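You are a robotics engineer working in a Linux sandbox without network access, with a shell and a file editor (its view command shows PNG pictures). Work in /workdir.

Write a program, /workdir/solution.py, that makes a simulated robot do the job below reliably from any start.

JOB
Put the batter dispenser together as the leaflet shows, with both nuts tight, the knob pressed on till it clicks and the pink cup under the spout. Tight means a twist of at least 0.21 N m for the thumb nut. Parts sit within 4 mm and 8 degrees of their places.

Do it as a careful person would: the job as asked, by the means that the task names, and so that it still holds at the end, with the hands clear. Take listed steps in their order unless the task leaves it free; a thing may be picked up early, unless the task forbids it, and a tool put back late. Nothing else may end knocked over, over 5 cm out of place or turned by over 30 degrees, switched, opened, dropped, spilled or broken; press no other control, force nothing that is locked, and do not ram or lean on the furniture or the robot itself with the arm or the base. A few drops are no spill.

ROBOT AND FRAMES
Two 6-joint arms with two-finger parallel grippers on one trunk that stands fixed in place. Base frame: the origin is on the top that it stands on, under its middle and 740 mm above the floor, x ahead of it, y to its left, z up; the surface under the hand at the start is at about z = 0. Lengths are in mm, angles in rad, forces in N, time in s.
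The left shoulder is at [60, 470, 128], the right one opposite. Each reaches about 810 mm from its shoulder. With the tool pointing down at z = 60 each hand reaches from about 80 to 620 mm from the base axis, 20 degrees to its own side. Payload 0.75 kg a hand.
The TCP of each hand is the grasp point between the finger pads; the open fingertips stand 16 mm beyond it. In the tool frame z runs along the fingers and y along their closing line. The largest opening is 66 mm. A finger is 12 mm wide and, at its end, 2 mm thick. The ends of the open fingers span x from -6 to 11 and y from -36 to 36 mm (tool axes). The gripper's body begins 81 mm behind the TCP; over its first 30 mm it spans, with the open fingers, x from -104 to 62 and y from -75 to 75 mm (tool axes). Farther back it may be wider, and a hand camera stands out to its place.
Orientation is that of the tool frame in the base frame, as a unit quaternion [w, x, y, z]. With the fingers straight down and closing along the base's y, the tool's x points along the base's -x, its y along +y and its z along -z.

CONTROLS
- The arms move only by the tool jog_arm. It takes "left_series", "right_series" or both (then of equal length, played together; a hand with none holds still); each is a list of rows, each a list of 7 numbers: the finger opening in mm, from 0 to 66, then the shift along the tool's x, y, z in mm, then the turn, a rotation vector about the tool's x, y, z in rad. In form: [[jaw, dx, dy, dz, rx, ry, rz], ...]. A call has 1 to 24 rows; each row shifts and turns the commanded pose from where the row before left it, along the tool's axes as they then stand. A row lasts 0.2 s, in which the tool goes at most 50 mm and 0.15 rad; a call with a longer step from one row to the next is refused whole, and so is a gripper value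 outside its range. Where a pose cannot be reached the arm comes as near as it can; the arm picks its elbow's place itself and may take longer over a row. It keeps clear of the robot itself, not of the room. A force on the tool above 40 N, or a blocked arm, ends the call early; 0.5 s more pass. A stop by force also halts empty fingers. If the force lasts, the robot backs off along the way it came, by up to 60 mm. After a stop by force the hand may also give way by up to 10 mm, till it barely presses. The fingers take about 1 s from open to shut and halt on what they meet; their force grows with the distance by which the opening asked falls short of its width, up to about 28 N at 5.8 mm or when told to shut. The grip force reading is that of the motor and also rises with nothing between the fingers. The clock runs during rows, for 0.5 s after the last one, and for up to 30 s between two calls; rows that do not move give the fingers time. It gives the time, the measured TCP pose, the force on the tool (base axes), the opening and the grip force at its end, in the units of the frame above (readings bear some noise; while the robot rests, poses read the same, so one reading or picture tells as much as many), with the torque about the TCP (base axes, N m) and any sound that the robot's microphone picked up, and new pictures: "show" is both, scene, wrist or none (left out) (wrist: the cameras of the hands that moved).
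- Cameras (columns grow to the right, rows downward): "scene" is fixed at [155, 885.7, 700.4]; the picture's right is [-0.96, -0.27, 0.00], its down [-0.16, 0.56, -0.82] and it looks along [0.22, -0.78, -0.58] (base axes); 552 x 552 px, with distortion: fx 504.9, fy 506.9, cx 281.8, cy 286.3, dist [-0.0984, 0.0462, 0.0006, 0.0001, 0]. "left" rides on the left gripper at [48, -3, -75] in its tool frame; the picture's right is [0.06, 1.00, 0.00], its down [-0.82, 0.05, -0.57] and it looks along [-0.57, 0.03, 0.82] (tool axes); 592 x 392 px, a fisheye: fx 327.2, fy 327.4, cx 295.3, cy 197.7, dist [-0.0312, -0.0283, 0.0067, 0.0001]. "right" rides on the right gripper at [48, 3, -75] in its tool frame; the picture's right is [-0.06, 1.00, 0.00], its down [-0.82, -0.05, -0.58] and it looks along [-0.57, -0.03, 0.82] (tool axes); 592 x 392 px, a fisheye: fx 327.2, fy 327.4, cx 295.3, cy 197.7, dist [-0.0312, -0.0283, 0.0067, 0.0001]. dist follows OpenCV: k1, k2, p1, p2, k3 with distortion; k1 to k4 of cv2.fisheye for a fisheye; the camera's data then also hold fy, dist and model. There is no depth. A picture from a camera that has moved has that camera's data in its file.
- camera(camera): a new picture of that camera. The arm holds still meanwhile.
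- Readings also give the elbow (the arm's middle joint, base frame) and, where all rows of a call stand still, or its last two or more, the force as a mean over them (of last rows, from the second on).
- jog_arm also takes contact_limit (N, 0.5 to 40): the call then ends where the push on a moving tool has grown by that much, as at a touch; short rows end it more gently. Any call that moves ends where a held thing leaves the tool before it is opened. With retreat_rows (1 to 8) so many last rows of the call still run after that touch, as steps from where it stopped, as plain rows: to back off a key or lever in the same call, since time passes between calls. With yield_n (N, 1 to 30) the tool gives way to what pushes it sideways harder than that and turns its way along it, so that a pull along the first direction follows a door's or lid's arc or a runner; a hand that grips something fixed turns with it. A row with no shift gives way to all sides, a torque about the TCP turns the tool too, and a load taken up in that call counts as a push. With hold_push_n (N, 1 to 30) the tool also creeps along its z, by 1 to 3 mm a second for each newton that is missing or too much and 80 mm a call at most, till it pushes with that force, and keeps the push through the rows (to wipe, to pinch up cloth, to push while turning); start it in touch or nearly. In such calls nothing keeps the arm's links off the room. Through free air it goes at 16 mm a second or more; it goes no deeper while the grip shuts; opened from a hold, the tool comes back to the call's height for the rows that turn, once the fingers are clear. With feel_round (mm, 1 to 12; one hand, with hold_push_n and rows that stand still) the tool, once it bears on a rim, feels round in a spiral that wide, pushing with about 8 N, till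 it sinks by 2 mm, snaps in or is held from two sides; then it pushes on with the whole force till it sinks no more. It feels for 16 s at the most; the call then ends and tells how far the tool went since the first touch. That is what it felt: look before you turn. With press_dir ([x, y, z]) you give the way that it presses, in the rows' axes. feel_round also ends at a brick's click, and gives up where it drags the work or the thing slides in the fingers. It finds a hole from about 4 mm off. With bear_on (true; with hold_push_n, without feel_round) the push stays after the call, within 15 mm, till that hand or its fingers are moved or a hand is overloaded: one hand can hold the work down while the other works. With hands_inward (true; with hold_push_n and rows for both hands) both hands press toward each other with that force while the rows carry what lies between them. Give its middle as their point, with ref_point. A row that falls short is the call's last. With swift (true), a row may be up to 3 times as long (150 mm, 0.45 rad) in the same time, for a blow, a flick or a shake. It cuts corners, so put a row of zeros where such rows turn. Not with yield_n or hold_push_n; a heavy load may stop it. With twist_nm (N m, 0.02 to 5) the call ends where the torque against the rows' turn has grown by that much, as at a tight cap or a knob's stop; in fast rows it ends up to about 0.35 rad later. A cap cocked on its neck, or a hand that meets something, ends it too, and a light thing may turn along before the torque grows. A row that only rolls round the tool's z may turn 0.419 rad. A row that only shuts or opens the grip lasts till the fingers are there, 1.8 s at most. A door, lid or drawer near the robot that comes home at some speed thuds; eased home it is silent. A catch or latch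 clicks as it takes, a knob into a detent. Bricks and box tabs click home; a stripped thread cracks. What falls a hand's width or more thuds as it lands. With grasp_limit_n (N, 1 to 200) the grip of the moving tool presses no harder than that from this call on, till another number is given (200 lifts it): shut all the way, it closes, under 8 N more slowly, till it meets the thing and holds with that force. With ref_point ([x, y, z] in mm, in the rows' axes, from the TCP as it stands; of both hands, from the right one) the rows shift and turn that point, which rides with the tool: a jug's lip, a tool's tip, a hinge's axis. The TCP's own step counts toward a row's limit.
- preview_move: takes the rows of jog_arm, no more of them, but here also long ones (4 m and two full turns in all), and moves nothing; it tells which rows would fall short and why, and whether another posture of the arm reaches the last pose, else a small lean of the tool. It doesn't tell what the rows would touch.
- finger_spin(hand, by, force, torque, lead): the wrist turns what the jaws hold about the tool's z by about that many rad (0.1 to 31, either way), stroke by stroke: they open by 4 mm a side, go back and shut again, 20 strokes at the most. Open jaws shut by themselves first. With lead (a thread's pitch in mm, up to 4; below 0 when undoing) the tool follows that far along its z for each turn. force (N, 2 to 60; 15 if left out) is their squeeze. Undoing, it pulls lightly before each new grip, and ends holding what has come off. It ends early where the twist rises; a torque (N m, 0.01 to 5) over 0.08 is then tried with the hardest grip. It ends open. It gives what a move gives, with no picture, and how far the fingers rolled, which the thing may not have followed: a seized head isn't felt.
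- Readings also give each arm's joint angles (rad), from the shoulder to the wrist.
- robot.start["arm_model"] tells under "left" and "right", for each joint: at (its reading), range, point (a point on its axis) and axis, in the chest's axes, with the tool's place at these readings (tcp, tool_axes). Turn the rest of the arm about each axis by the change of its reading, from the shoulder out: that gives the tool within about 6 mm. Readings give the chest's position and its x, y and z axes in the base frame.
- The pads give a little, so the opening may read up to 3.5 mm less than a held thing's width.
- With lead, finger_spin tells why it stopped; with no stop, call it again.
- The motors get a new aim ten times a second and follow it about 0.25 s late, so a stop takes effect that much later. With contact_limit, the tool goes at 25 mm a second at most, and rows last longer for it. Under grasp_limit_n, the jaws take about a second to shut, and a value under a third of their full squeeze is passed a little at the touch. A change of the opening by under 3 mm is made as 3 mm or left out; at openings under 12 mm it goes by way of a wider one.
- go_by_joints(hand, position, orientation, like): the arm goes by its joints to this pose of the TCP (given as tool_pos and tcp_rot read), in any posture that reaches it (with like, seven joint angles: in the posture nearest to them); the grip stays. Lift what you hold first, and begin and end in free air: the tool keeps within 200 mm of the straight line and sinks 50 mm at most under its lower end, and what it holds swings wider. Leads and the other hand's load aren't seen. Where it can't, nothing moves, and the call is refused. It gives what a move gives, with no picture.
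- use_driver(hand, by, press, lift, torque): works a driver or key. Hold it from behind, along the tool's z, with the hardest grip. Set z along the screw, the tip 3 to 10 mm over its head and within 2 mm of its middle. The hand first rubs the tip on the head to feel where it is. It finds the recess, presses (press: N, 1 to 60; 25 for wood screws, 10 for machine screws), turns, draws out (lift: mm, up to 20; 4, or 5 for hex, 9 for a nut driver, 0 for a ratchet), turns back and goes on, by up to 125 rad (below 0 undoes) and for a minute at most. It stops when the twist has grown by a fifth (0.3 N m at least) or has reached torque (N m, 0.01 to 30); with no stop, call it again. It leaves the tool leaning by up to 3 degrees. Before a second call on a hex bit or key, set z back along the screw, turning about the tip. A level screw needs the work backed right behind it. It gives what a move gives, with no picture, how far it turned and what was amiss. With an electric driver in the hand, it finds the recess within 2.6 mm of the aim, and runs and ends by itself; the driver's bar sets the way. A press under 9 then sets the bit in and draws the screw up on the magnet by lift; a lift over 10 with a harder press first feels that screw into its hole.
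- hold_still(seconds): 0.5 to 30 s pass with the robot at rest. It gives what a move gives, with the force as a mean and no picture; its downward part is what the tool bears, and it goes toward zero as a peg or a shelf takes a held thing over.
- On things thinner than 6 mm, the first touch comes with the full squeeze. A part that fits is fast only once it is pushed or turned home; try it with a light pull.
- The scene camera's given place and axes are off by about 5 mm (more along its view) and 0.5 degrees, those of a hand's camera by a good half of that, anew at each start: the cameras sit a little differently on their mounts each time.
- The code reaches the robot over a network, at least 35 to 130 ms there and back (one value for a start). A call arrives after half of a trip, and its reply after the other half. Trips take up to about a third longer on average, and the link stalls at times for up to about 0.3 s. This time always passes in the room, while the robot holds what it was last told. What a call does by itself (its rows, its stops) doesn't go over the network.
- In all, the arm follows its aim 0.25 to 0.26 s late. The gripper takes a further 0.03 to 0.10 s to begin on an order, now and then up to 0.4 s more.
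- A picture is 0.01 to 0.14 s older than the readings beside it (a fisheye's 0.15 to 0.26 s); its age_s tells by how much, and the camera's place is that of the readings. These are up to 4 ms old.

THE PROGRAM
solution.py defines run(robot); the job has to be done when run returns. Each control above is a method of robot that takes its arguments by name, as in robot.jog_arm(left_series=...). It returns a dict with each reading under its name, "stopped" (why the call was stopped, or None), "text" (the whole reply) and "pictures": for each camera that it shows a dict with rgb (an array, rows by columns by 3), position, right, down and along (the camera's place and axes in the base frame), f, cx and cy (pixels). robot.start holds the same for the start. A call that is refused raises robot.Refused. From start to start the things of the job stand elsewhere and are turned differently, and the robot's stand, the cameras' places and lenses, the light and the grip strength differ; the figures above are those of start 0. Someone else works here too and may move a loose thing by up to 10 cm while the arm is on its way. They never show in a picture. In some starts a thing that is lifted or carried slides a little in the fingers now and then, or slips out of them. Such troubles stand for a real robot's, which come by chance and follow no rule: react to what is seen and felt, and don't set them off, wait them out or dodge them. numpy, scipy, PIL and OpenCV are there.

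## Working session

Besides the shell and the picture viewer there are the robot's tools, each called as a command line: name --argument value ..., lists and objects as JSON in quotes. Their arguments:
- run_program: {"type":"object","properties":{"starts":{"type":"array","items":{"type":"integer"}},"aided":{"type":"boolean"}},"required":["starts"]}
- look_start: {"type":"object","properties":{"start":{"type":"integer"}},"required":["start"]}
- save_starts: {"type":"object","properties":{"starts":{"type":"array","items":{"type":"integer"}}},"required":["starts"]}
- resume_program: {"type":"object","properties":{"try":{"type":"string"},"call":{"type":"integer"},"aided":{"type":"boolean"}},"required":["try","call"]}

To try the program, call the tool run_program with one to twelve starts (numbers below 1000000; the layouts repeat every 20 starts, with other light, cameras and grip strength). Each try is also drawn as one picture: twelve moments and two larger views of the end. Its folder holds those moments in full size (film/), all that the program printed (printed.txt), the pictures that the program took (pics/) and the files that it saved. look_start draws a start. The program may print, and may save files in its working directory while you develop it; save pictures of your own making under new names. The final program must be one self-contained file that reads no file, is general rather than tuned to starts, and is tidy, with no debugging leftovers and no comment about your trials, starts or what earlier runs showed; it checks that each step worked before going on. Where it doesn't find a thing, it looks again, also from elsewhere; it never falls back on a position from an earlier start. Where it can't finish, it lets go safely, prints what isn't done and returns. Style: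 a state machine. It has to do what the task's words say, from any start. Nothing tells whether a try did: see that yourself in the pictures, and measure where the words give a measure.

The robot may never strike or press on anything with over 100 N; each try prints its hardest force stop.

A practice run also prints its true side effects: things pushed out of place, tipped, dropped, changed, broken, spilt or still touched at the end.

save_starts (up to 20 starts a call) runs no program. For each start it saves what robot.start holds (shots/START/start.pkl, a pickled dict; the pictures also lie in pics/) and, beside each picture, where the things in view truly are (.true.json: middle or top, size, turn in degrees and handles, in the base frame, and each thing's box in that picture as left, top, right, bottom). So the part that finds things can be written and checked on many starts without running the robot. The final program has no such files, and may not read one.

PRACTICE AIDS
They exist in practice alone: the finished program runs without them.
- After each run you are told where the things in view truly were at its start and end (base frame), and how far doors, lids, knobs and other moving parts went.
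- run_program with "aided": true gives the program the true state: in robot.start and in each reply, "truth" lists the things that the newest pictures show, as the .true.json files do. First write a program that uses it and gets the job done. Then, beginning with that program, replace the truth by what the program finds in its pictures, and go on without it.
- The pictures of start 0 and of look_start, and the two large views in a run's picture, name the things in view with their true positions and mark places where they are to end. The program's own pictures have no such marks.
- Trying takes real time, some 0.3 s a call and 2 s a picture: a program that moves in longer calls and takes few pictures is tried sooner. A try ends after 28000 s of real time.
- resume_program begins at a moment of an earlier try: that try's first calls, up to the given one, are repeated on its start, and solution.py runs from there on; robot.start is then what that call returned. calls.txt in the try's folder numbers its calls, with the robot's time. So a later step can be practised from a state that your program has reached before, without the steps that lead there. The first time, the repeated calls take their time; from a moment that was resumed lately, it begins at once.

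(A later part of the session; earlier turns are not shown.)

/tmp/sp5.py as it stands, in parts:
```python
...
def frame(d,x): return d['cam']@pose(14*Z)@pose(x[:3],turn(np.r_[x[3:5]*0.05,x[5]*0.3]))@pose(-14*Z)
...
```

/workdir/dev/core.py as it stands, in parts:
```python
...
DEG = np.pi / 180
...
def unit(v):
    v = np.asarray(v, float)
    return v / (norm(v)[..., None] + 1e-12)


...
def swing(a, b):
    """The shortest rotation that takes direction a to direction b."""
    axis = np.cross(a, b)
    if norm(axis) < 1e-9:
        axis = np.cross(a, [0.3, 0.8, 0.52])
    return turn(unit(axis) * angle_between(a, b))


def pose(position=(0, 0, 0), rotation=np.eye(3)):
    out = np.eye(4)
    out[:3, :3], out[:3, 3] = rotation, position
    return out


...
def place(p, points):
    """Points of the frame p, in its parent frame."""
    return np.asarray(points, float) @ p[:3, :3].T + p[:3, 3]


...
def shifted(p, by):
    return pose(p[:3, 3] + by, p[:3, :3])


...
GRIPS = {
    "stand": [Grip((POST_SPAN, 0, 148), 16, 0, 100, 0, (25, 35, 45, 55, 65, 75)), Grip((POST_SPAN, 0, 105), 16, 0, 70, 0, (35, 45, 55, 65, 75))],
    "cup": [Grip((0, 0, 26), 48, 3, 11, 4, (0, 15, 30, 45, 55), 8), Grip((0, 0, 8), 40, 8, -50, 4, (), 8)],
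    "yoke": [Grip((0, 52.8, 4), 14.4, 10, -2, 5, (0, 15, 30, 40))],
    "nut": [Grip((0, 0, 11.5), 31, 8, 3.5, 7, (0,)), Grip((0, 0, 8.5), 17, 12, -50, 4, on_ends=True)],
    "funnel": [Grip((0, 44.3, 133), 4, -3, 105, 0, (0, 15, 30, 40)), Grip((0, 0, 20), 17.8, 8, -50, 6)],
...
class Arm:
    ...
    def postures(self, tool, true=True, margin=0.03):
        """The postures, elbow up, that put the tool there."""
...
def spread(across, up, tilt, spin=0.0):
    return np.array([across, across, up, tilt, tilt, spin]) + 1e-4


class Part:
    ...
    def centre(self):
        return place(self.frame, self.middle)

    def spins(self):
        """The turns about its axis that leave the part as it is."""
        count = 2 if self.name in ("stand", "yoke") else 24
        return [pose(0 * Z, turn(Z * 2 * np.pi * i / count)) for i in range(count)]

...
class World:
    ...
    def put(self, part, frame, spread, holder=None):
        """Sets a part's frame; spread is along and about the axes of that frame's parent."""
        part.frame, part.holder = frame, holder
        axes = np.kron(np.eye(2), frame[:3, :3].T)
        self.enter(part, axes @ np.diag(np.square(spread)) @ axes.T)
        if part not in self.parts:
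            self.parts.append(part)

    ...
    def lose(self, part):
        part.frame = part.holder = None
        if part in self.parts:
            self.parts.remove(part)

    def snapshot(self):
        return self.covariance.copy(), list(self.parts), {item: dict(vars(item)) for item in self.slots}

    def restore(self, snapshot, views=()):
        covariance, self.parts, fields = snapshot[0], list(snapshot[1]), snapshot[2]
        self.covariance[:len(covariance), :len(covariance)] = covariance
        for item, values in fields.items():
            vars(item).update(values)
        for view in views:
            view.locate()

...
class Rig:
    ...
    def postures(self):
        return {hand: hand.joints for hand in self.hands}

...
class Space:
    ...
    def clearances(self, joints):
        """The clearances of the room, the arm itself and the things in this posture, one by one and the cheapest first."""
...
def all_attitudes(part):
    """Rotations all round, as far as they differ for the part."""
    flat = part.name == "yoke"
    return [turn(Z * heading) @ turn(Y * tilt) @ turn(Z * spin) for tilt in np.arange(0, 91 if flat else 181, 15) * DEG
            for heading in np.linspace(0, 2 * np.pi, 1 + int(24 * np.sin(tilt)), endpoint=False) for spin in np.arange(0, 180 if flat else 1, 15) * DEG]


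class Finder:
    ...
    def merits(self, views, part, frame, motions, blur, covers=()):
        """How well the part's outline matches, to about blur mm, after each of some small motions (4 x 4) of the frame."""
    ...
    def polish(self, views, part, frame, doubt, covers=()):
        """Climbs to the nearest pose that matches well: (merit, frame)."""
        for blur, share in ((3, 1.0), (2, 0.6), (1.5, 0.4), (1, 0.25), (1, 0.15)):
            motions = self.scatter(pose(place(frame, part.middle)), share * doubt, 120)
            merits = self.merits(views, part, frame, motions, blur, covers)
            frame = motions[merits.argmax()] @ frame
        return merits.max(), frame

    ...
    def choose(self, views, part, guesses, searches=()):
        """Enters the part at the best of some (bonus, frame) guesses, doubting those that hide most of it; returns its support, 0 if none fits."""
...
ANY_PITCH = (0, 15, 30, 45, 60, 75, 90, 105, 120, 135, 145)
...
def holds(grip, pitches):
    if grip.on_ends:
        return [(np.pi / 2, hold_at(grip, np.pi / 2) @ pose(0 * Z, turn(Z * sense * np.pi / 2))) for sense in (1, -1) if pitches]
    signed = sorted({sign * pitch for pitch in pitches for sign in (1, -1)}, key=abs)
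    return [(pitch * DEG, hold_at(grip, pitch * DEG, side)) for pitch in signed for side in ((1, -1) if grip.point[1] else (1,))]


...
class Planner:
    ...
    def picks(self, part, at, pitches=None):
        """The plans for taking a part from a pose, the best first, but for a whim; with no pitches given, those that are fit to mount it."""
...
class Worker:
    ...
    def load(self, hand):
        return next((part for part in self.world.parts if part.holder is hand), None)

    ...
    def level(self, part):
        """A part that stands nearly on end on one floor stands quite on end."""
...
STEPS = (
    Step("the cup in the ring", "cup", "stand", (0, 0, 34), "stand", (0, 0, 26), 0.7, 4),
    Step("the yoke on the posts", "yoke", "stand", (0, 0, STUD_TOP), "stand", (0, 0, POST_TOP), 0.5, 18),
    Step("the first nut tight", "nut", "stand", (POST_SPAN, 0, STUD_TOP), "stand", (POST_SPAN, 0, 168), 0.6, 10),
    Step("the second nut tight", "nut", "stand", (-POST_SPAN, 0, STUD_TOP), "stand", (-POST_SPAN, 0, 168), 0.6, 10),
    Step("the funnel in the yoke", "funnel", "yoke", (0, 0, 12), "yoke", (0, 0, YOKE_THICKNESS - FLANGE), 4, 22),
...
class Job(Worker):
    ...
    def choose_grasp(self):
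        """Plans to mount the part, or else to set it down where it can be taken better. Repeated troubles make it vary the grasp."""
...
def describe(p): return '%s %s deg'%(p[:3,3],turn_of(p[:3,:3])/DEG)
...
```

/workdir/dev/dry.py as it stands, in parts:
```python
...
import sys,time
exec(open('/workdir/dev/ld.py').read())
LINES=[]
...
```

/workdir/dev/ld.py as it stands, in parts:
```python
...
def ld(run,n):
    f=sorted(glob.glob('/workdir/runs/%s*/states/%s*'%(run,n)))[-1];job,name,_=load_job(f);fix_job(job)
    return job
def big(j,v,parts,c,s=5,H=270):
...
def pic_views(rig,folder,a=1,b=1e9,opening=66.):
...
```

View /workdir/view/k_a.png

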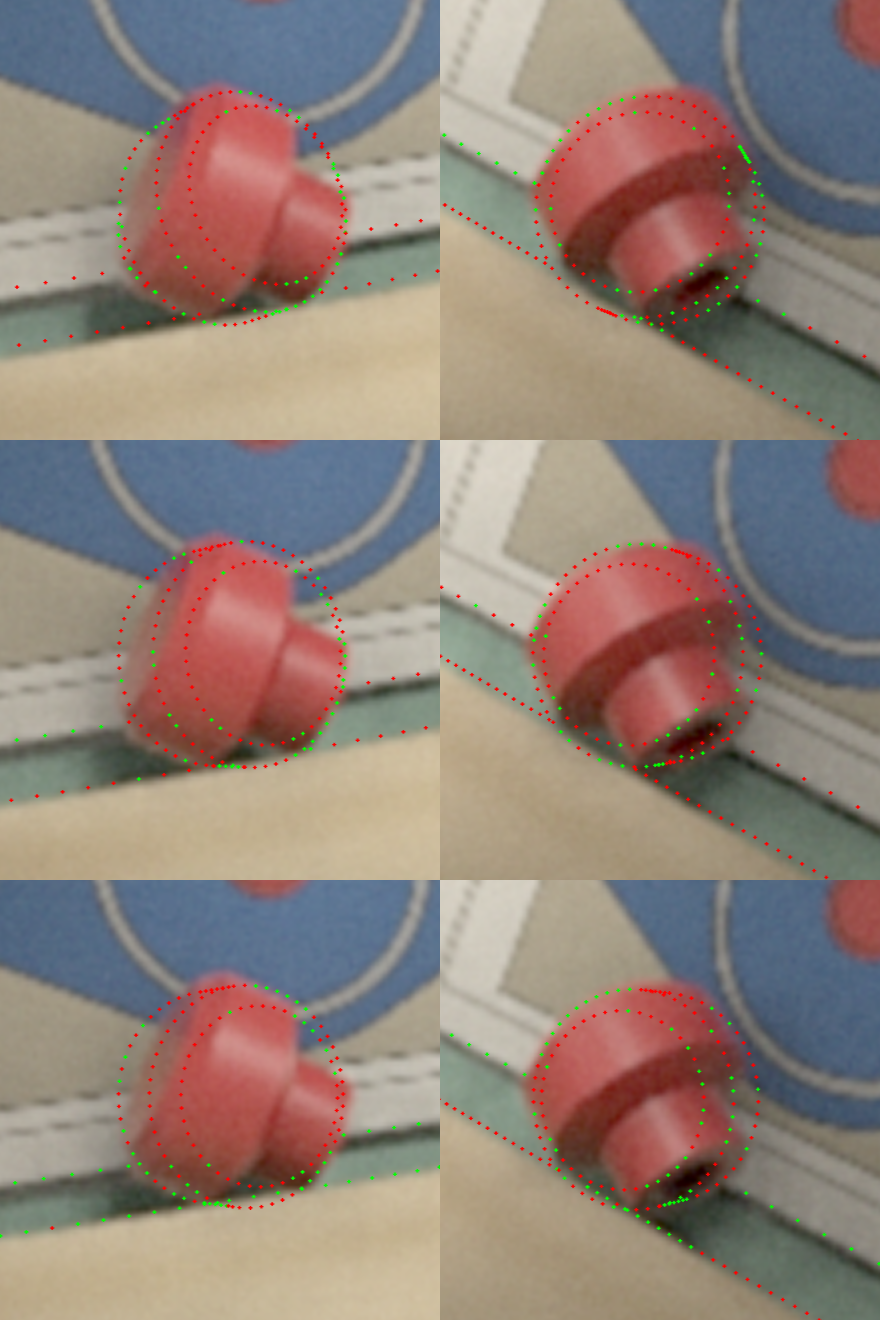

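```bash
cd /workdir; cat > /tmp/k4.py <<'EOF'
exec(open('/workdir/dev/ld.py').read())
import time
j,V=pickle.load(open('/tmp/k1.pkl','rb'))
R='/workdir/runs/066_start2050'
k=j.named['knob']
F=j.finder
for a,b in ((1094,1096),(1139,1141),(1043,1045)):
    C=pic_views(j.rig,R,a,b)
    j.world.lose(k)
    saved=j.world.snapshot()
    an=np.array([544.2,218,20.7])
    t=time.time()
    found=[]
    motions = np.array([pose(2.5 * np.array(shift)) for shift in itertools.product(range(-1, 2), repeat=3)])
    for rot in all_attitudes(k):
        fr=pose(an-rot@k.middle,rot)
        m=F.merits(C,k,fr,motions,1.5)
        found.append((m.max(),motions[m.argmax()]@fr))
    found.sort(key=lambda o:-o[0])
    print([(round(m,2),f[:3,2].round(1)) for m,f in found[:14]],len(found),time.time()-t)
    g=[F.polish(C,k,f,spread(2,2,.15,.15)) for m,f in found[:14]]
    print([(round(m,2),f[:3,2].round(1)) for m,f in g],time.time()-t)
    ax=unit(np.array([0,1,.36]));rot=swing(Z,ax)
    m,f=F.polish(C,k,pose(an-rot@k.middle,rot),spread(2,2,.15,.15));print('true-ish',m,f[:3,2],place(f,k.middle))
    print(F.choose(C,k,[(0,f)],(4,)), None if k.frame is None else (k.centre(),k.frame[:3,2]),time.time()-t)
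    if k.frame is None: j.world.put(k,f,spread(1,1,.1))
    cv2.imwrite('/workdir/view/k_%d.png'%a,np.hstack([big(j,v,[k,j.named['leaflet'],j.board],k.centre(),4,160) for v in C]))
    if a==1094:
        pickle.dump((j,C),open('/tmp/k2.pkl','wb'))
    j.world.restore(saved,C)
cv2.imwrite('/workdir/view/k_a.png',np.vstack([cv2.imread('/workdir/view/k_%d.png'%a) for a in (1094,1139,1043)]))
EOF
OMP_NUM_THREADS=1 timeout 400 python3 /tmp/k4.py 2>&1 | sed 's/np.float64//g;s/array//g' | tail -40; cat src/50_view.py
```

```text
[((0.34), ([-0.4, -0.6,  0.7])), ((0.33), ([0.3, 0.8, 0.5])), ((0.32), ([-0.7, -0.1,  0.7])), ((0.31), ([-0.6, -0.4,  0.7])), ((0.31), ([-0.9, -0.1,  0.5])), ((0.3), ([-0.2, -0.7,  0.7])), ((0.3), ([-0.2, -0.4,  0.9])), ((0.3), ([-0.8, -0.4,  0.5])), ((0.29), ([-0.4, -0.7,  0.5])), ((0.29), ([-0.4, -0.2,  0.9])), ((0.29), ([0.3, 0.9, 0.3])), ((0.29), ([-0.9, -0.2,  0.3])), ((0.28), ([0.1, 0.9, 0.5])), ((0.28), ([-0.6, -0.6,  0.5]))] 189 0.5634791851043701
[((0.46), ([-0.5, -0.5,  0.7])), ((0.52), ([0.3, 0.9, 0.4])), ((0.4), ([-0.7, -0.4,  0.6])), ((0.43), ([-0.6, -0.3,  0.7])), ((0.39), ([-0.9, -0.2,  0.5])), ((0.44), ([-0.4, -0.5,  0.7])), ((0.43), ([-0.4, -0.5,  0.8])), ((0.44), ([-0.6, -0.4,  0.7])), ((0.44), ([-0.5, -0.6,  0.7])), ((0.44), ([-0.6, -0.4,  0.7])), ((0.52), ([0.3, 0.9, 0.4])), ((0.4), ([-0.9, -0.1,  0.3])), ((0.52), ([0.3, 0.9, 0.4])), ((0.45), ([-0.6, -0.4,  0.7]))] 1.0184929370880127
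true-ish 0.5226733793317881 [0.3 0.9 0.4] [542.5 214.7  18.9]
      knob bonus 0.00 support 0.65 331 [542.7 214.9  19.2] tilt 64
0.649546827794562 (([542.7, 214.9,  19.2]), ([0.2, 0.9, 0.4])) 1.172950029373169
[((0.36), ([-0.4, -0.6,  0.7])), ((0.35), ([-0.7, -0.1,  0.7])), ((0.35), ([-0.6, -0.4,  0.7])), ((0.34), ([0.3, 0.8, 0.5])), ((0.33), ([-0.9, -0.1,  0.5])), ((0.33), ([-0.8, -0.4,  0.5])), ((0.31), ([-0.2, -0.7,  0.7])), ((0.31), ([-0.4, -0.2,  0.9])), ((0.31), ([-0.4, -0.7,  0.5])), ((0.3), ([-0.9, -0.2,  0.3])), ((0.3), ([-0.2, -0.4,  0.9])), ((0.3), ([-0.7,  0.1,  0.7])), ((0.3), ([0.1, 0.9, 0.5])), ((0.29), ([-1. ,  0. ,  0.3]))] 189 0.5623948574066162
[((0.47), ([-0.7, -0.4,  0.7])), ((0.43), ([-0.9, -0.2,  0.5])), ((0.46), ([-0.7, -0.4,  0.6])), ((0.52), ([0.3, 0.9, 0.4])), ((0.4), ([-0.7, -0.4,  0.6])), ((0.44), ([-0.8, -0.3,  0.6])), ((0.48), ([-0.5, -0.5,  0.7])), ((0.47), ([-0.6, -0.4,  0.7])), ((0.48), ([-0.5, -0.5,  0.7])), ((0.44), ([-0.8, -0.2,  0.5])), ((0.49), ([-0.5, -0.5,  0.7])), ((0.44), ([-0.7, -0.4,  0.6])), ((0.52), ([0.3, 0.9, 0.4])), ((0.44), ([-0.9, -0.1,  0.4]))] 1.044588327407837
true-ish 0.5216528836564099 [0.3 0.9 0.4] [542.6 214.8  19.1]
      knob bonus 0.00 support 0.71 326 [542.5 214.9  19.5] tilt 64
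0.7085889570552147 (([542.5, 214.9,  19.5]), ([0.2, 0.9, 0.4])) 1.1745059490203857
[((0.33), ([0.3, 0.8, 0.5])), ((0.33), ([-0.4, -0.6,  0.7])), ((0.32), ([-0.6, -0.4,  0.7])), ((0.31), ([-0.7, -0.1,  0.7])), ((0.3), ([-0.9, -0.1,  0.5])), ((0.3), ([-0.8, -0.4,  0.5])), ((0.3), ([0.3, 0.9, 0.3])), ((0.28), ([-0.2, -0.7,  0.7])), ((0.28), ([-0.2, -0.4,  0.9])), ((0.28), ([-0.9, -0.2,  0.3])), ((0.28), ([-1. ,  0. ,  0.3])), ((0.28), ([-0.4, -0.7,  0.5])), ((0.28), ([0.1, 0.9, 0.5])), ((0.27), ([-0.6, -0.6,  0.5]))] 189 0.5537285804748535
[((0.51), ([0.3, 0.9, 0.4])), ((0.4), ([-0.4, -0.6,  0.7])), ((0.42), ([-0.7, -0.4,  0.7])), ((0.42), ([-0.7, -0.3,  0.6])), ((0.4), ([-0.8, -0.2,  0.5])), ((0.38), ([-0.7, -0.4,  0.6])), ((0.51), ([0.3, 0.9, 0.4])), ((0.44), ([-0.6, -0.4,  0.7])), ((0.42), ([-0.3, -0.6,  0.8])), ((0.39), ([-0.9, -0.2,  0.5])), ((0.39), ([-0.9, -0.2,  0.4])), ((0.44), ([-0.5, -0.5,  0.6])), ((0.5), ([0.3, 0.9, 0.4])), ((0.39), ([-0.7, -0.4,  0.6]))] 1.0699892044067383
true-ish 0.512959701566597 [0.3 0.9 0.4] [543.3 214.9  19.1]
      knob bonus 0.00 support 0.69 327 [543.6 215.2  19.3] tilt 64
0.6941896024464832 (([543.6, 215.2,  19.3]), ([0.2, 0.9, 0.4])) 1.1945164203643799
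# ------------------------------------------------------------------------- pictures

COARSE = 5
GREEN, WOOD = np.array([-0.22, -0.13]), np.array([0.13, -0.27])


def sample(image, pixels):
    flat = np.asarray(pixels, np.float32).reshape(-1, 2)
    padded = np.vstack([flat, np.zeros((256 - len(flat) % 256, 2), np.float32)]).reshape(-1, 256, 2)
    out = cv2.remap(image, padded, None, cv2.INTER_LINEAR, borderMode=cv2.BORDER_REPLICATE)
    return out.reshape(padded.size // 2, -1)[:len(flat)].reshape(pixels.shape[:-1] + image.shape[2:])


def structure(image, blur):
    """The direction of the edges at each pixel, at twice its angle, and their energy."""
    gx, gy = [np.atleast_3d(cv2.Sobel(image, cv2.CV_32F, i, 1 - i, scale=1 / 8)) for i in (1, 0)]
    return cv2.GaussianBlur(np.dstack([(gx * gx - gy * gy).sum(2), 2 * (gx * gy).sum(2), (gx * gx + gy * gy).sum(2)]), (0, 0), blur)


def colour_cast(counts, near, reach):
    """How far the two commonest hues (logarithms of red and blue over green) lie from those of the table and the board."""
    counts = np.sqrt(cv2.GaussianBlur(counts.astype(np.float32), (0, 0), 2.5) + 1)
    steps = np.arange(-reach, reach + 0.005, 0.01)
    casts = near + np.stack(np.meshgrid(steps, steps), -1).reshape(-1, 2)
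    return casts[np.argmax(np.prod([sample(counts, 100 * (hue + casts + 1)) for hue in (GREEN, WOOD)], 0))]


def camera_pose(picture):
    u, _, v = np.linalg.svd(np.c_[picture["right"], picture["down"], picture["along"]])
    return pose(picture["position"], u @ v)


class View:
    """One picture of a hand's camera, with the postures and openings of the arms, and a small shake of its own."""

    def __init__(self, picture, owner, joints, openings):
        self.owner, self.joints, self.openings = owner, joints, openings
        self.rgb, self.distortion, self.shake = np.asarray(picture["rgb"]), np.array(picture["dist"], float), np.eye(4)
        self.focal, self.centre = np.array([picture["f"], picture["fy"]]), np.array([picture["cx"], picture["cy"]])
        self.image = cv2.GaussianBlur(16 * np.sqrt(self.rgb.astype(np.float32) + 8), (0, 0), 0.7)
        self.free = np.zeros(self.rgb.shape[:2], np.float32)
        self.free[3:-3, 3:-3] = 1
        self.locate()
        self.mask_fingers()

    def locate(self):
        self.pose = self.owner.tool(self.joints[self.owner]) @ self.owner.mount @ self.shake
        self.eye = self.pose[:3, 3]

    def mask_fingers(self):
        rows, columns = np.indices(self.free.shape)
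        hidden = (np.hypot(columns - self.centre[0], rows - self.centre[1]) > 0.95 * self.focal[0]).astype(np.uint8)
        for hull in finger_hulls(round(self.openings[self.owner])):
            points = local(self.owner.mount, hull.skin(4))
            points = points[points[:, 2] > 0.3 * norm(points)]
            if len(points) > 2:
                cv2.fillConvexPoly(hidden, cv2.convexHull(self.pixels(points).round().astype(np.int32)), 1)
        self.free *= 1 - cv2.dilate(hidden, np.ones((7, 7), np.uint8))

    def pixels(self, points):
        k, radius = self.distortion, norm(points[..., :2]) + 1e-9
        angle = np.minimum(np.arctan2(radius, points[..., 2]), 1.5)
        s = angle * angle
        gain = angle * (1 + s * (k[0] + s * (k[1] + s * (k[2] + s * k[3])))) / radius
        return points[..., :2] * gain[..., None] * self.focal + self.centre

    def project(self, points):
        return self.pixels(local(self.pose, points))

    def normals(self, points, tangents):
        pixels = self.project(points)
        along = unit(self.project(points + 0.1 * tangents) - pixels)
        return pixels, np.stack([along[..., 1], -along[..., 0]], -1)

    def slopes(self, points, normals):
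        """Pixels along the normals for each motion of the points about the origin."""
        moved = self.project(points[:, None] + 0.01 * np.eye(3)) - self.project(points)[:, None]
        gain = (moved * normals[:, None]).sum(2) / 0.01
        return np.c_[gain, np.cross(points, gain)]

    def tints(self):
        """A mask, 0 to 255, for each colour of the scene."""
        logs = np.log(cv2.GaussianBlur(self.rgb.astype(np.float32), (0, 0), 0.8) + 4)
        hues = logs[..., ::2] - logs[..., 1:2]
        level = logs.max(2) - np.percentile(logs.max(2)[self.free > 0], 70)
        counts = np.histogram2d(*hues[(level > -0.6) & (self.free > 0)].T[::-1], 201, [(-1.005, 1.005)] * 2)[0]
        self.owner.hues += counts
        warm, cool = (hues - colour_cast(counts, colour_cast(self.owner.hues, 0, 0.55), 0.04)).transpose(2, 0, 1)
        lit, yellow = level > -0.85, warm - cool
        neutral = (abs(yellow) < 0.25) & (warm > -0.11) & (warm < 0.25)
        masks = dict(green=lit & (warm < -0.13) & (cool < 0.02), wood=lit & (yellow > 0.25) & (warm < 0.4) & (cool < -0.12),
                     pale=neutral & (level > -0.45), steel=neutral, black=~lit & (abs(warm) < 0.3) & (abs(yellow) < 0.3),
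                     blue=(level > -1.2) & (yellow < -0.35), red=(warm > 0.45) & (cool < 0.12 * warm) & (cool > -0.3 * warm),
                     pink=(warm > 0.3) & (cool > 0.1 * warm))
        tensor = structure(logs.mean(2, keepdims=True), 1.5)
        masks["glint"] = np.clip(np.sqrt((tensor[..., 2] - norm(tensor[..., :2])).clip(0) / 2) / 0.02 - 0.6, 0, 1)
        return {name: (255 * mask * self.free).astype(np.uint8) for name, mask in masks.items()}

    def shores(self):
        """A picture whose only edges lie between wood and table."""
        green, wood = [cv2.distanceTransform((cv2.blur(self.tints[name], (5, 5)) < 178).astype(np.uint8), cv2.DIST_L2, 3)
                       for name in ("green", "wood")]
        return np.clip(green - wood, -3, 3)[..., None] * 10

    def edges(self, pixels, normals, reach):
        """Distance along each normal to the likeliest edge, and that edge's strength."""
        image = self.image if reach < COARSE else self.shores
        span = int(np.ceil(2 * reach)) + 2
        steps = np.arange(-span, span + 0.1, 0.5)
        across = pixels[:, None] + steps[:, None] * normals[:, None]
        along = (normals[:, ::-1] * [-1, 1])[:, None]
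        profile = sum(sample(image, across + k * along) for k in (-1, 0, 1)) / 3
        strength, steps = norm(profile[:, 2:] - profile[:, :-2]), steps[2:-2]
        a, b, c = strength[:, :-2], strength[:, 1:-1], strength[:, 2:]
        merit = np.where((b > a) & (b >= c), b / (b + 10) * np.exp(-0.5 * (steps / reach) ** 2), 0)
        best = (np.arange(len(pixels)), merit.argmax(1))
        a, b, c = a[best], b[best], c[best]
        return steps[best[1]] + 0.25 * (a - c) / np.minimum(a - 2 * b + c, -1e-6), np.where(merit[best] > 0, b, 0)

    @functools.lru_cache(30)
    def grain(self, blur, glint):
        tensor = structure(cv2.GaussianBlur(self.tints["glint"].astype(np.float32), (0, 0), 2) / 6.4 if glint else self.image, 0.7)
        return cv2.GaussianBlur(tensor[..., :2] / (tensor[..., 2:] + 25) * self.free[..., None], (0, 0), blur)

    def agreement(self, pixels, normals, blur, glint=False):
        """How well the picture's edges near the pixels lie across the normals, -1 to 1."""
        grain = sample(self.grain(blur, glint), pixels)
        nx, ny = normals[..., 0], normals[..., 1]
        return grain[..., 0] * (nx * nx - ny * ny) + grain[..., 1] * 2 * nx * ny

    def match(self, pixels, normals, search, glint):
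        """Slides an outline over the picture, whole if the search is wide, else side by side: distances and weights."""
        steps = np.linspace(-search, search, 25 if search > 8 else 17)
        shifts = np.stack(np.meshgrid(steps, steps), -1).reshape(-1, 2)
        merits = self.agreement(pixels + shifts[:, None], normals, 1.5 if search > 8 else 0.5, glint)
        out = pixels - pixels.mean(0)
        sides = (np.arctan2(out[:, 1], out[:, 0]) * 3 / np.pi + 3).astype(int) * (search <= 8 and len(pixels) > 90)
        miss, weight = np.zeros((2, len(pixels)))
        for side in np.unique(sides):
            merit = merits[:, sides == side].mean(1) * (1 - 0.1 * (norm(shifts) / search) ** 2)
            miss[sides == side] = normals[sides == side] @ shifts[merit.argmax()]
            weight[sides == side] = 0.1 * max(merit.max() - 0.15, 0)
        return miss, weight
```

View /workdir/view/k_a.png

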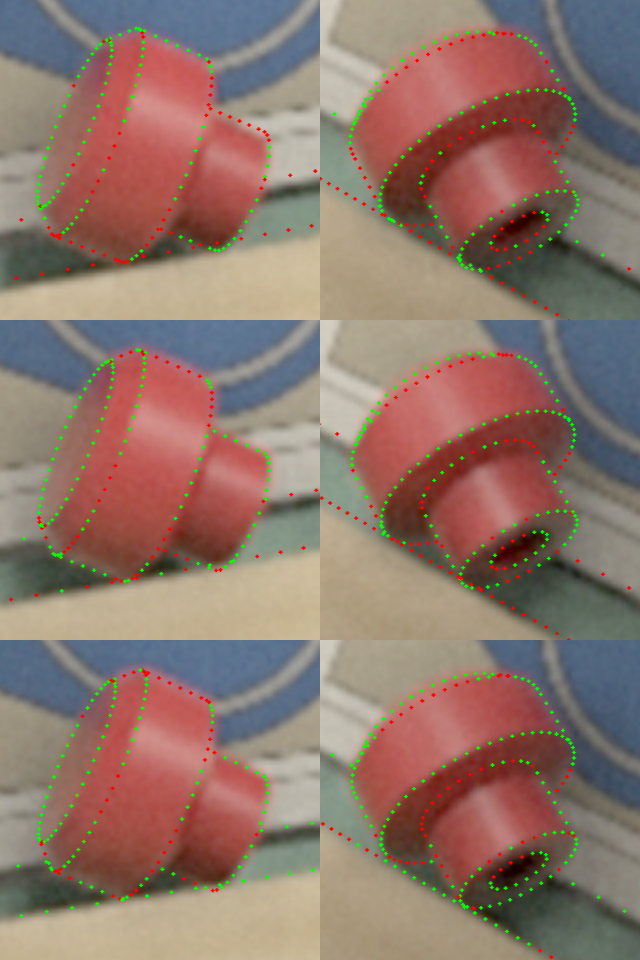

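```bash
cd /workdir; cat > /tmp/k5.py <<'EOF'
exec(open('/workdir/dev/ld.py').read())
import time
j,C=pickle.load(open('/tmp/k2.pkl','rb'))
k=j.named['knob']
print(k.centre(),k.frame[:3,2], describe(j.named['leaflet'].frame), describe(j.board.frame))
j.step=STEPS[-1];j.part=k;j.stand_ready=True
class R:
    def hold_still(self,**k): pass
j.rig.robot=R()
for h in j.rig.hands: print(h.name,h.joints)
j.level(k)
t=time.time()
P=j.planner.picks(k,k.frame,ANY_PITCH)
print(len(P),[(p.hand.name,round(p.cost,2),p.grip.on_ends,(k.frame@p.hold)[:3,2].round(2)) for p in P],time.time()-t)
try:
    print(j.choose_grasp(),time.time()-t)
except Trouble as e: print(e,time.time()-t)
EOF
OMP_NUM_THREADS=1 timeout 400 python3 /tmp/k5.py 2>&1 | sed 's/np.float64//g;s/array//g' | tail -40
```

```text
[542.7 214.9  19.2] [0.2 0.9 0.4] [550.9 326.9   6.1] [ 0.1 29.5  0.8] deg [373.4  30.3  -0.1] [0.  0.  0.5] deg
left [ 1.   0.8  0.2 -0.   2.1  1. ]
right [0.7 0.1 1.4 0.  1.7 0.7]
0 [] 0.7576839923858643
there is no way to take the knob 2.7390661239624023
```

```bash
cd /workdir; cat > /tmp/k5.py <<'EOF'
exec(open('/workdir/dev/ld.py').read())
import time
j,C=pickle.load(open('/tmp/k2.pkl','rb'))
k=j.named['knob']
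j.step=STEPS[-1];j.part=k;j.stand_ready=True
class R:
    def hold_still(self,**k): pass
j.rig.robot=R()
j.level(k)
at=k.frame;hand=j.rig.left
for grip in GRIPS['knob']:
  for more in (24,12,8):
    space=j.planner.space(hand,grip.width+more,[k],True,[place(at,k.skin)])
    best=[]
    for pitch,hold in holds(grip,ANY_PITCH):
      for rise in (0,3,6):
        for spin in k.spins():
            tool=shifted(at@spin@hold,rise*Z)
            if tool[2,2]<-0.15 and abs(tool[2,1])<0.6:
                q=min(hand.postures(tool,margin=0.08),key=discomfort,default=None)
                if q is not None:
                    best.append((round(min(space.clearances(q)),1),round(pitch/DEG),rise,tool[:3,2].round(2),round(tool[2,1],2),np.round(list(space.clearances(q))),q.round(1)))
    best.sort(key=lambda o:-o[0])
    print(grip.on_ends,more,len(best))
    for b in best[:3]: print('   ',b)
EOF
OMP_NUM_THREADS=1 timeout 400 python3 /tmp/k5.py 2>&1 | sed 's/np.float64//g;s/array//g' | tail -40; grep -n "gape(" src/*.py
```

```text
False 24 236
    ((-2.0), -60, 6, ([ 0.2, -0.1, -1. ]), (0.23), ([ -2.,  60., 338.,  87., 109.,  -2.,   3.,  50.]), ([ 0.5,  0.6,  1.4,  0.1,  1. , -1.5]))
    ((-2.2), -75, 6, ([ 0.3,  0.1, -0.9]), (0.23), ([ -2.,  60., 345.,  87., 126.,  -2.,  10.,  50.]), ([ 0.6,  0.6,  1.3, -0.2,  1. , -1.2]))
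    ((-2.4), 60, 6, ([ 0.2, -0.1, -1. ]), (-0.23), ([ -2.,  60., 338.,  87., 108.,  -2.,   3.,  50.]), ([0.5, 0.6, 1.4, 0.1, 1. , 1.7]))
False 12 236
    ((-0.7), 60, 6, ([ 0.2, -0.1, -1. ]), (-0.23), ([ -0.,  62., 338.,  87., 108.,  -1.,   3.,  50.]), ([0.5, 0.6, 1.4, 0.1, 1. , 1.7]))
    ((-0.7), -60, 6, ([ 0.2, -0.1, -1. ]), (0.23), ([ -0.,  62., 338.,  87., 109.,  -1.,   3.,  50.]), ([ 0.5,  0.6,  1.4,  0.1,  1. , -1.5]))
    ((-0.8), -75, 6, ([ 0.3,  0.1, -0.9]), (0.23), ([ -1.,  61., 345.,  87., 126.,  -1.,  10.,  50.]), ([ 0.6,  0.6,  1.3, -0.2,  1. , -1.2]))
False 8 236
    ((-1.3), -90, 3, ([ 0.6,  0.2, -0.8]), (0.45), ([  5.,  55., 335.,  87.,  76.,  -1.,  37.,  50.]), ([ 0.7,  0.6,  1.5, -0.8,  0.8, -0.7]))
    ((-1.3), 105, 3, ([ 0.6,  0.4, -0.6]), (-0.45), ([  4.,  54., 360.,  87.,  43.,  -1.,  27.,  50.]), ([ 0.8,  0.7,  1.4, -1. ,  1.1,  2.6]))
    ((-1.5), 105, 0, ([ 0.6,  0.4, -0.6]), (-0.45), ([  1.,  51., 361.,  87.,  43.,  -2.,  25.,  50.]), ([ 0.8,  0.7,  1.4, -1. ,  1.1,  2.6]))
True 24 36
    ((1.5), 90, 6, ([ 0.1,  0.4, -0.9]), (-0.43), ([ 11.,  61., 416.,  46.,  94.,   1.,   3.,  50.]), ([ 0.6,  0.9,  0.8, -0.4,  1.6, -2.7]))
    ((1.0), 90, 6, ([ 0.4,  0.3, -0.9]), (-0.43), ([ 10.,  60., 361.,  86.,  92.,   1.,  21.,  50.]), ([ 0.7,  0.7,  1.2, -0.5,  1.2, -2.5]))
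    ((0.6), 90, 6, ([ 0.6,  0.2, -0.8]), (0.43), ([  8.,  58., 331.,  87.,  74.,   1.,  36.,  50.]), ([ 0.7,  0.6,  1.5, -0.8,  0.9,  0.9]))
True 12 36
    ((2.6), 90, 3, ([ 0.6,  0.2, -0.8]), (-0.43), ([ 10.,  60., 333.,  87.,  74.,   3.,  34.,  50.]), ([ 0.7,  0.6,  1.6, -0.8,  0.8, -2.3]))
    ((2.6), 90, 3, ([ 0.4,  0.3, -0.9]), (-0.43), ([ 10.,  60., 362.,  86.,  91.,   3.,  19.,  50.]), ([ 0.7,  0.7,  1.2, -0.5,  1.2, -2.5]))
    ((2.3), 90, 0, ([ 0.4,  0.3, -0.9]), (-0.43), ([  7.,  57., 363.,  86.,  90.,   2.,  19.,  50.]), ([ 0.7,  0.7,  1.2, -0.5,  1.2, -2.5]))
True 8 36
    ((1.9), 90, 0, ([ 0.4,  0.3, -0.9]), (-0.43), ([  8.,  58., 363.,  86.,  90.,   2.,  19.,  50.]), ([ 0.7,  0.7,  1.2, -0.5,  1.2, -2.5]))
    ((1.2), 90, 0, ([ 0.6,  0.2, -0.8]), (-0.43), ([  7.,  57., 334.,  87.,  73.,   1.,  36.,  50.]), ([ 0.7,  0.6,  1.6, -0.8,  0.8, -2.2]))
    ((1.0), 90, 0, ([ 0.1,  0.4, -0.9]), (-0.43), ([  8.,  58., 418.,  52.,  91.,   2.,   1.,  50.]), ([ 0.6,  0.9,  0.8, -0.4,  1.6, -2.7]))
src/80_plans.py:26:def gape(grip):
src/80_plans.py:30:def release_gape(grip):
src/80_plans.py:125:            space = self.space(hand, gape(grip), [part], True, [place(at, part.skin)])
src/80_plans.py:135:        plans, spaces = [], functools.cache(lambda hand, grip: self.space(hand, release_gape(grip), [part], True, [place(seat, part.skin)]))
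src/82_stand.py:95:        on_stand = Space(hand, planner.board, [place(part.frame, part.skin) for part in load], gape(grip))
src/82_stand.py:105:        clear = [Space(planner.rig.other(hand), planner.board, [arm_skin(arm, gape(grip))], gape(grip)) for arm in arms]
src/82_stand.py:111:    spaces = [planner.space(hand, gape(stand.grip), [stand] + riders(planner.world, stand), True) for hand in planner.rig.hands]
src/86_skills.py:146:        self.reach(hand, backed(part.frame @ hold, APPROACH), gape(part.grip))
src/86_skills.py:241:        self.let_go(hand, release_gape(part.grip))
src/86_skills.py:272:        rig.set_jaws(rig.hands, gape(stand.grip))
src/90_job.py:321:        self.let_go(self.plan.hand, release_gape(self.part.grip))
src/90_job.py:372:        space, step = self.planner.space(hand, release_gape(self.part.grip), [self.part]), -np.eye(6)[5] * hand.side * sense
src/90_job.py:410:        rig.set_jaws([hand], release_gape(part.grip))
```

```bash
cd /workdir; cp final.py dev/final_066.py; cp -r src dev/src_066; cat dev/sub.py; cat dev/stub.py; cat dev/stub_stray.py; cat dev/build.sh; sed -n '1030,1052p' runs/066_start2050/calls.txt; grep -n "def fix_job" -A22 dev/core.py; grep -n "GRIPS\|part.grip ==\|grip is\|\.grip\b" src/*.py | grep -v "^src/90\|^src/86"
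```

```text
def sub(f,a,b):
    f='/workdir/src/'+[x for x in __import__('os').listdir('/workdir/src') if x.startswith(f)][0]
    s=open(f).read();assert s.count(a)==1,(f,a[:60],s.count(a));open(f,'w').write(s.replace(a,b))
def between(f,a,b,new):
    """replaces from the start of a up to (not including) b"""
    f='/workdir/src/'+[x for x in __import__('os').listdir('/workdir/src') if x.startswith(f)][0]
    s=open(f).read();assert s.count(a)==1,(f,a,s.count(a));i=s.index(a);j=len(s) if b is None else s.index(b,i+1);open(f,'w').write(s[:i]+new+s[j:])
import sys;sys.path.insert(0,'/workdir/dev')
from core import *
def run(robot):
    dev_run(robot,lambda j,s:j.counts['troubles',len(j.mounted)]>6)
import sys,os;sys.path.insert(0,'/workdir/dev')
from core import *
def run(robot):
    n=int(os.getcwd().split('start')[-1])
    if n!=2033: arm_stray({2+n%2:(30,(n%3-1)*8,(n%5-2)*3)})
    dev_run(robot,lambda j,s:j.counts['troubles',len(j.mounted)]>6 or len(j.mounted)>4)
#!/bin/bash
cd /workdir; cat src/*.py dev/debug.py > dev/core.py
python3 dev/final.py
1030 1801.5 s jog_arm
1031 1801.5 s camera
1032 1804.9 s jog_arm
1033 1805.0 s camera
1034 1810.1 s jog_arm
1035 1812.9 s jog_arm
1036 1812.9 s camera
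1037 1815.3 s jog_arm
1038 1815.4 s camera
1039 1819.0 s jog_arm
1040 1819.0 s camera
1041 1822.0 s jog_arm
1042 1822.1 s camera
1043 1824.5 s jog_arm
1044 1824.5 s camera
1045 1828.3 s jog_arm
1046 1828.3 s camera
1047 1831.5 s jog_arm
1048 1831.6 s camera
1049 1837.0 s jog_arm
1050 1839.7 s jog_arm
1051 1839.8 s camera
1052 1842.3 s jog_arm
2742:def fix_job(job):
2743-    new=lambda s:[t for t in STEPS if t.name==s[1] and np.sign(t.seat[0])==np.sign(s[5][0])][0]
2744-    job.mounted={new(s):p for s,p in job.mounted.items()}
2745-    if job.step: job.step=new(job.step)
2746-    job.planner.dice=np.random.default_rng(0);job.planner.whim=0.;job.planner.effort=0
2747-    if not hasattr(job,'taken_from'): job.taken_from=None if job.origin is None else job.origin@job.plan.hold
2748-    job.rig.clicks=getattr(job.rig,'clicks',0)
2749-    for p in job.stock+[job.board]: p.held_solids=getattr(p,'held_solids',p.solids);p.mark=Part(p.name).mark
2750-    for h in job.rig.hands: h.last_gape=getattr(h,'last_gape',47.);h.hues=getattr(h,'hues',np.zeros((201,201)));h.trail=getattr(h,'trail',[])
2751-    for k,v in dict(first_end=np.zeros(3),tightness=dict.fromkeys(STEPS[2:4],0.),at_guide=False,origin=None,counts=collections.Counter(),stand_ready=True,clicks_before=0,idle_twists={h:[0.05] for h in job.rig.hands}).items():
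2752-        if not hasattr(job,k): setattr(job,k,v)
2753-_play=Rig.play
2754-def _pl(s,tracks,stride=35.0,rest=1,**o):
2755-    b={h:(h.joints,h.command,h.drift.copy()) for h in tracks}
2756-    try: _play(s,tracks,stride,rest,**o)
2757-    finally:
2758-        r=s.robot.last
2759-        with open('trace.pkl','ab') as f:
2760-            for h in tracks: pickle.dump(dict(n=_N[0],hand=h.name,q0=b[h][0],c0=b[h][1],drift=b[h][2],q=h.joints,c=h.command,stride=stride,rest=rest,f=r[h.name+'_wrist_force'],t=r[h.name+'_ft_torque'],
2761-                load=next((p.name for p in s.world.parts if p.holder is h),None),text=r['text'] if _N[0]%40==0 else None,keys=list(r) if _N[0]%40==0 else None),f)
2762-Rig.play=_pl
2763-
2764-# ---- own drops, to test the recovery
src/30_parts.py:18:GRIPS = {
src/60_world.py:14:        self.name, self.solids, self.grip = name, SOLIDS[name](), GRIPS.get(name, [None])[0]
src/60_world.py:15:        self.skin = np.vstack([solid.skin(5 if self.grip else 12) for solid in self.solids])
src/80_plans.py:124:        for hand, (rank, grip) in itertools.product(self.rig.hands, enumerate(GRIPS[part.name])):
src/80_plans.py:137:            put = all(plan.cost > pick.cost for plan in plans) and self.set_down(spaces(pick.hand, pick.grip), part, mouth, seat, pick.hold)
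src/82_stand.py:38:    spots = {part: local(stand.frame, part.centre()) for part in world.parts if part.grip and part is not stand}
src/82_stand.py:90:    grip, chosen, clear = GRIPS["stand"][any(part.name == "yoke" for part in load)], {}, []
src/82_stand.py:111:    spaces = [planner.space(hand, gape(stand.grip), [stand] + riders(planner.world, stand), True) for hand in planner.rig.hands]
```

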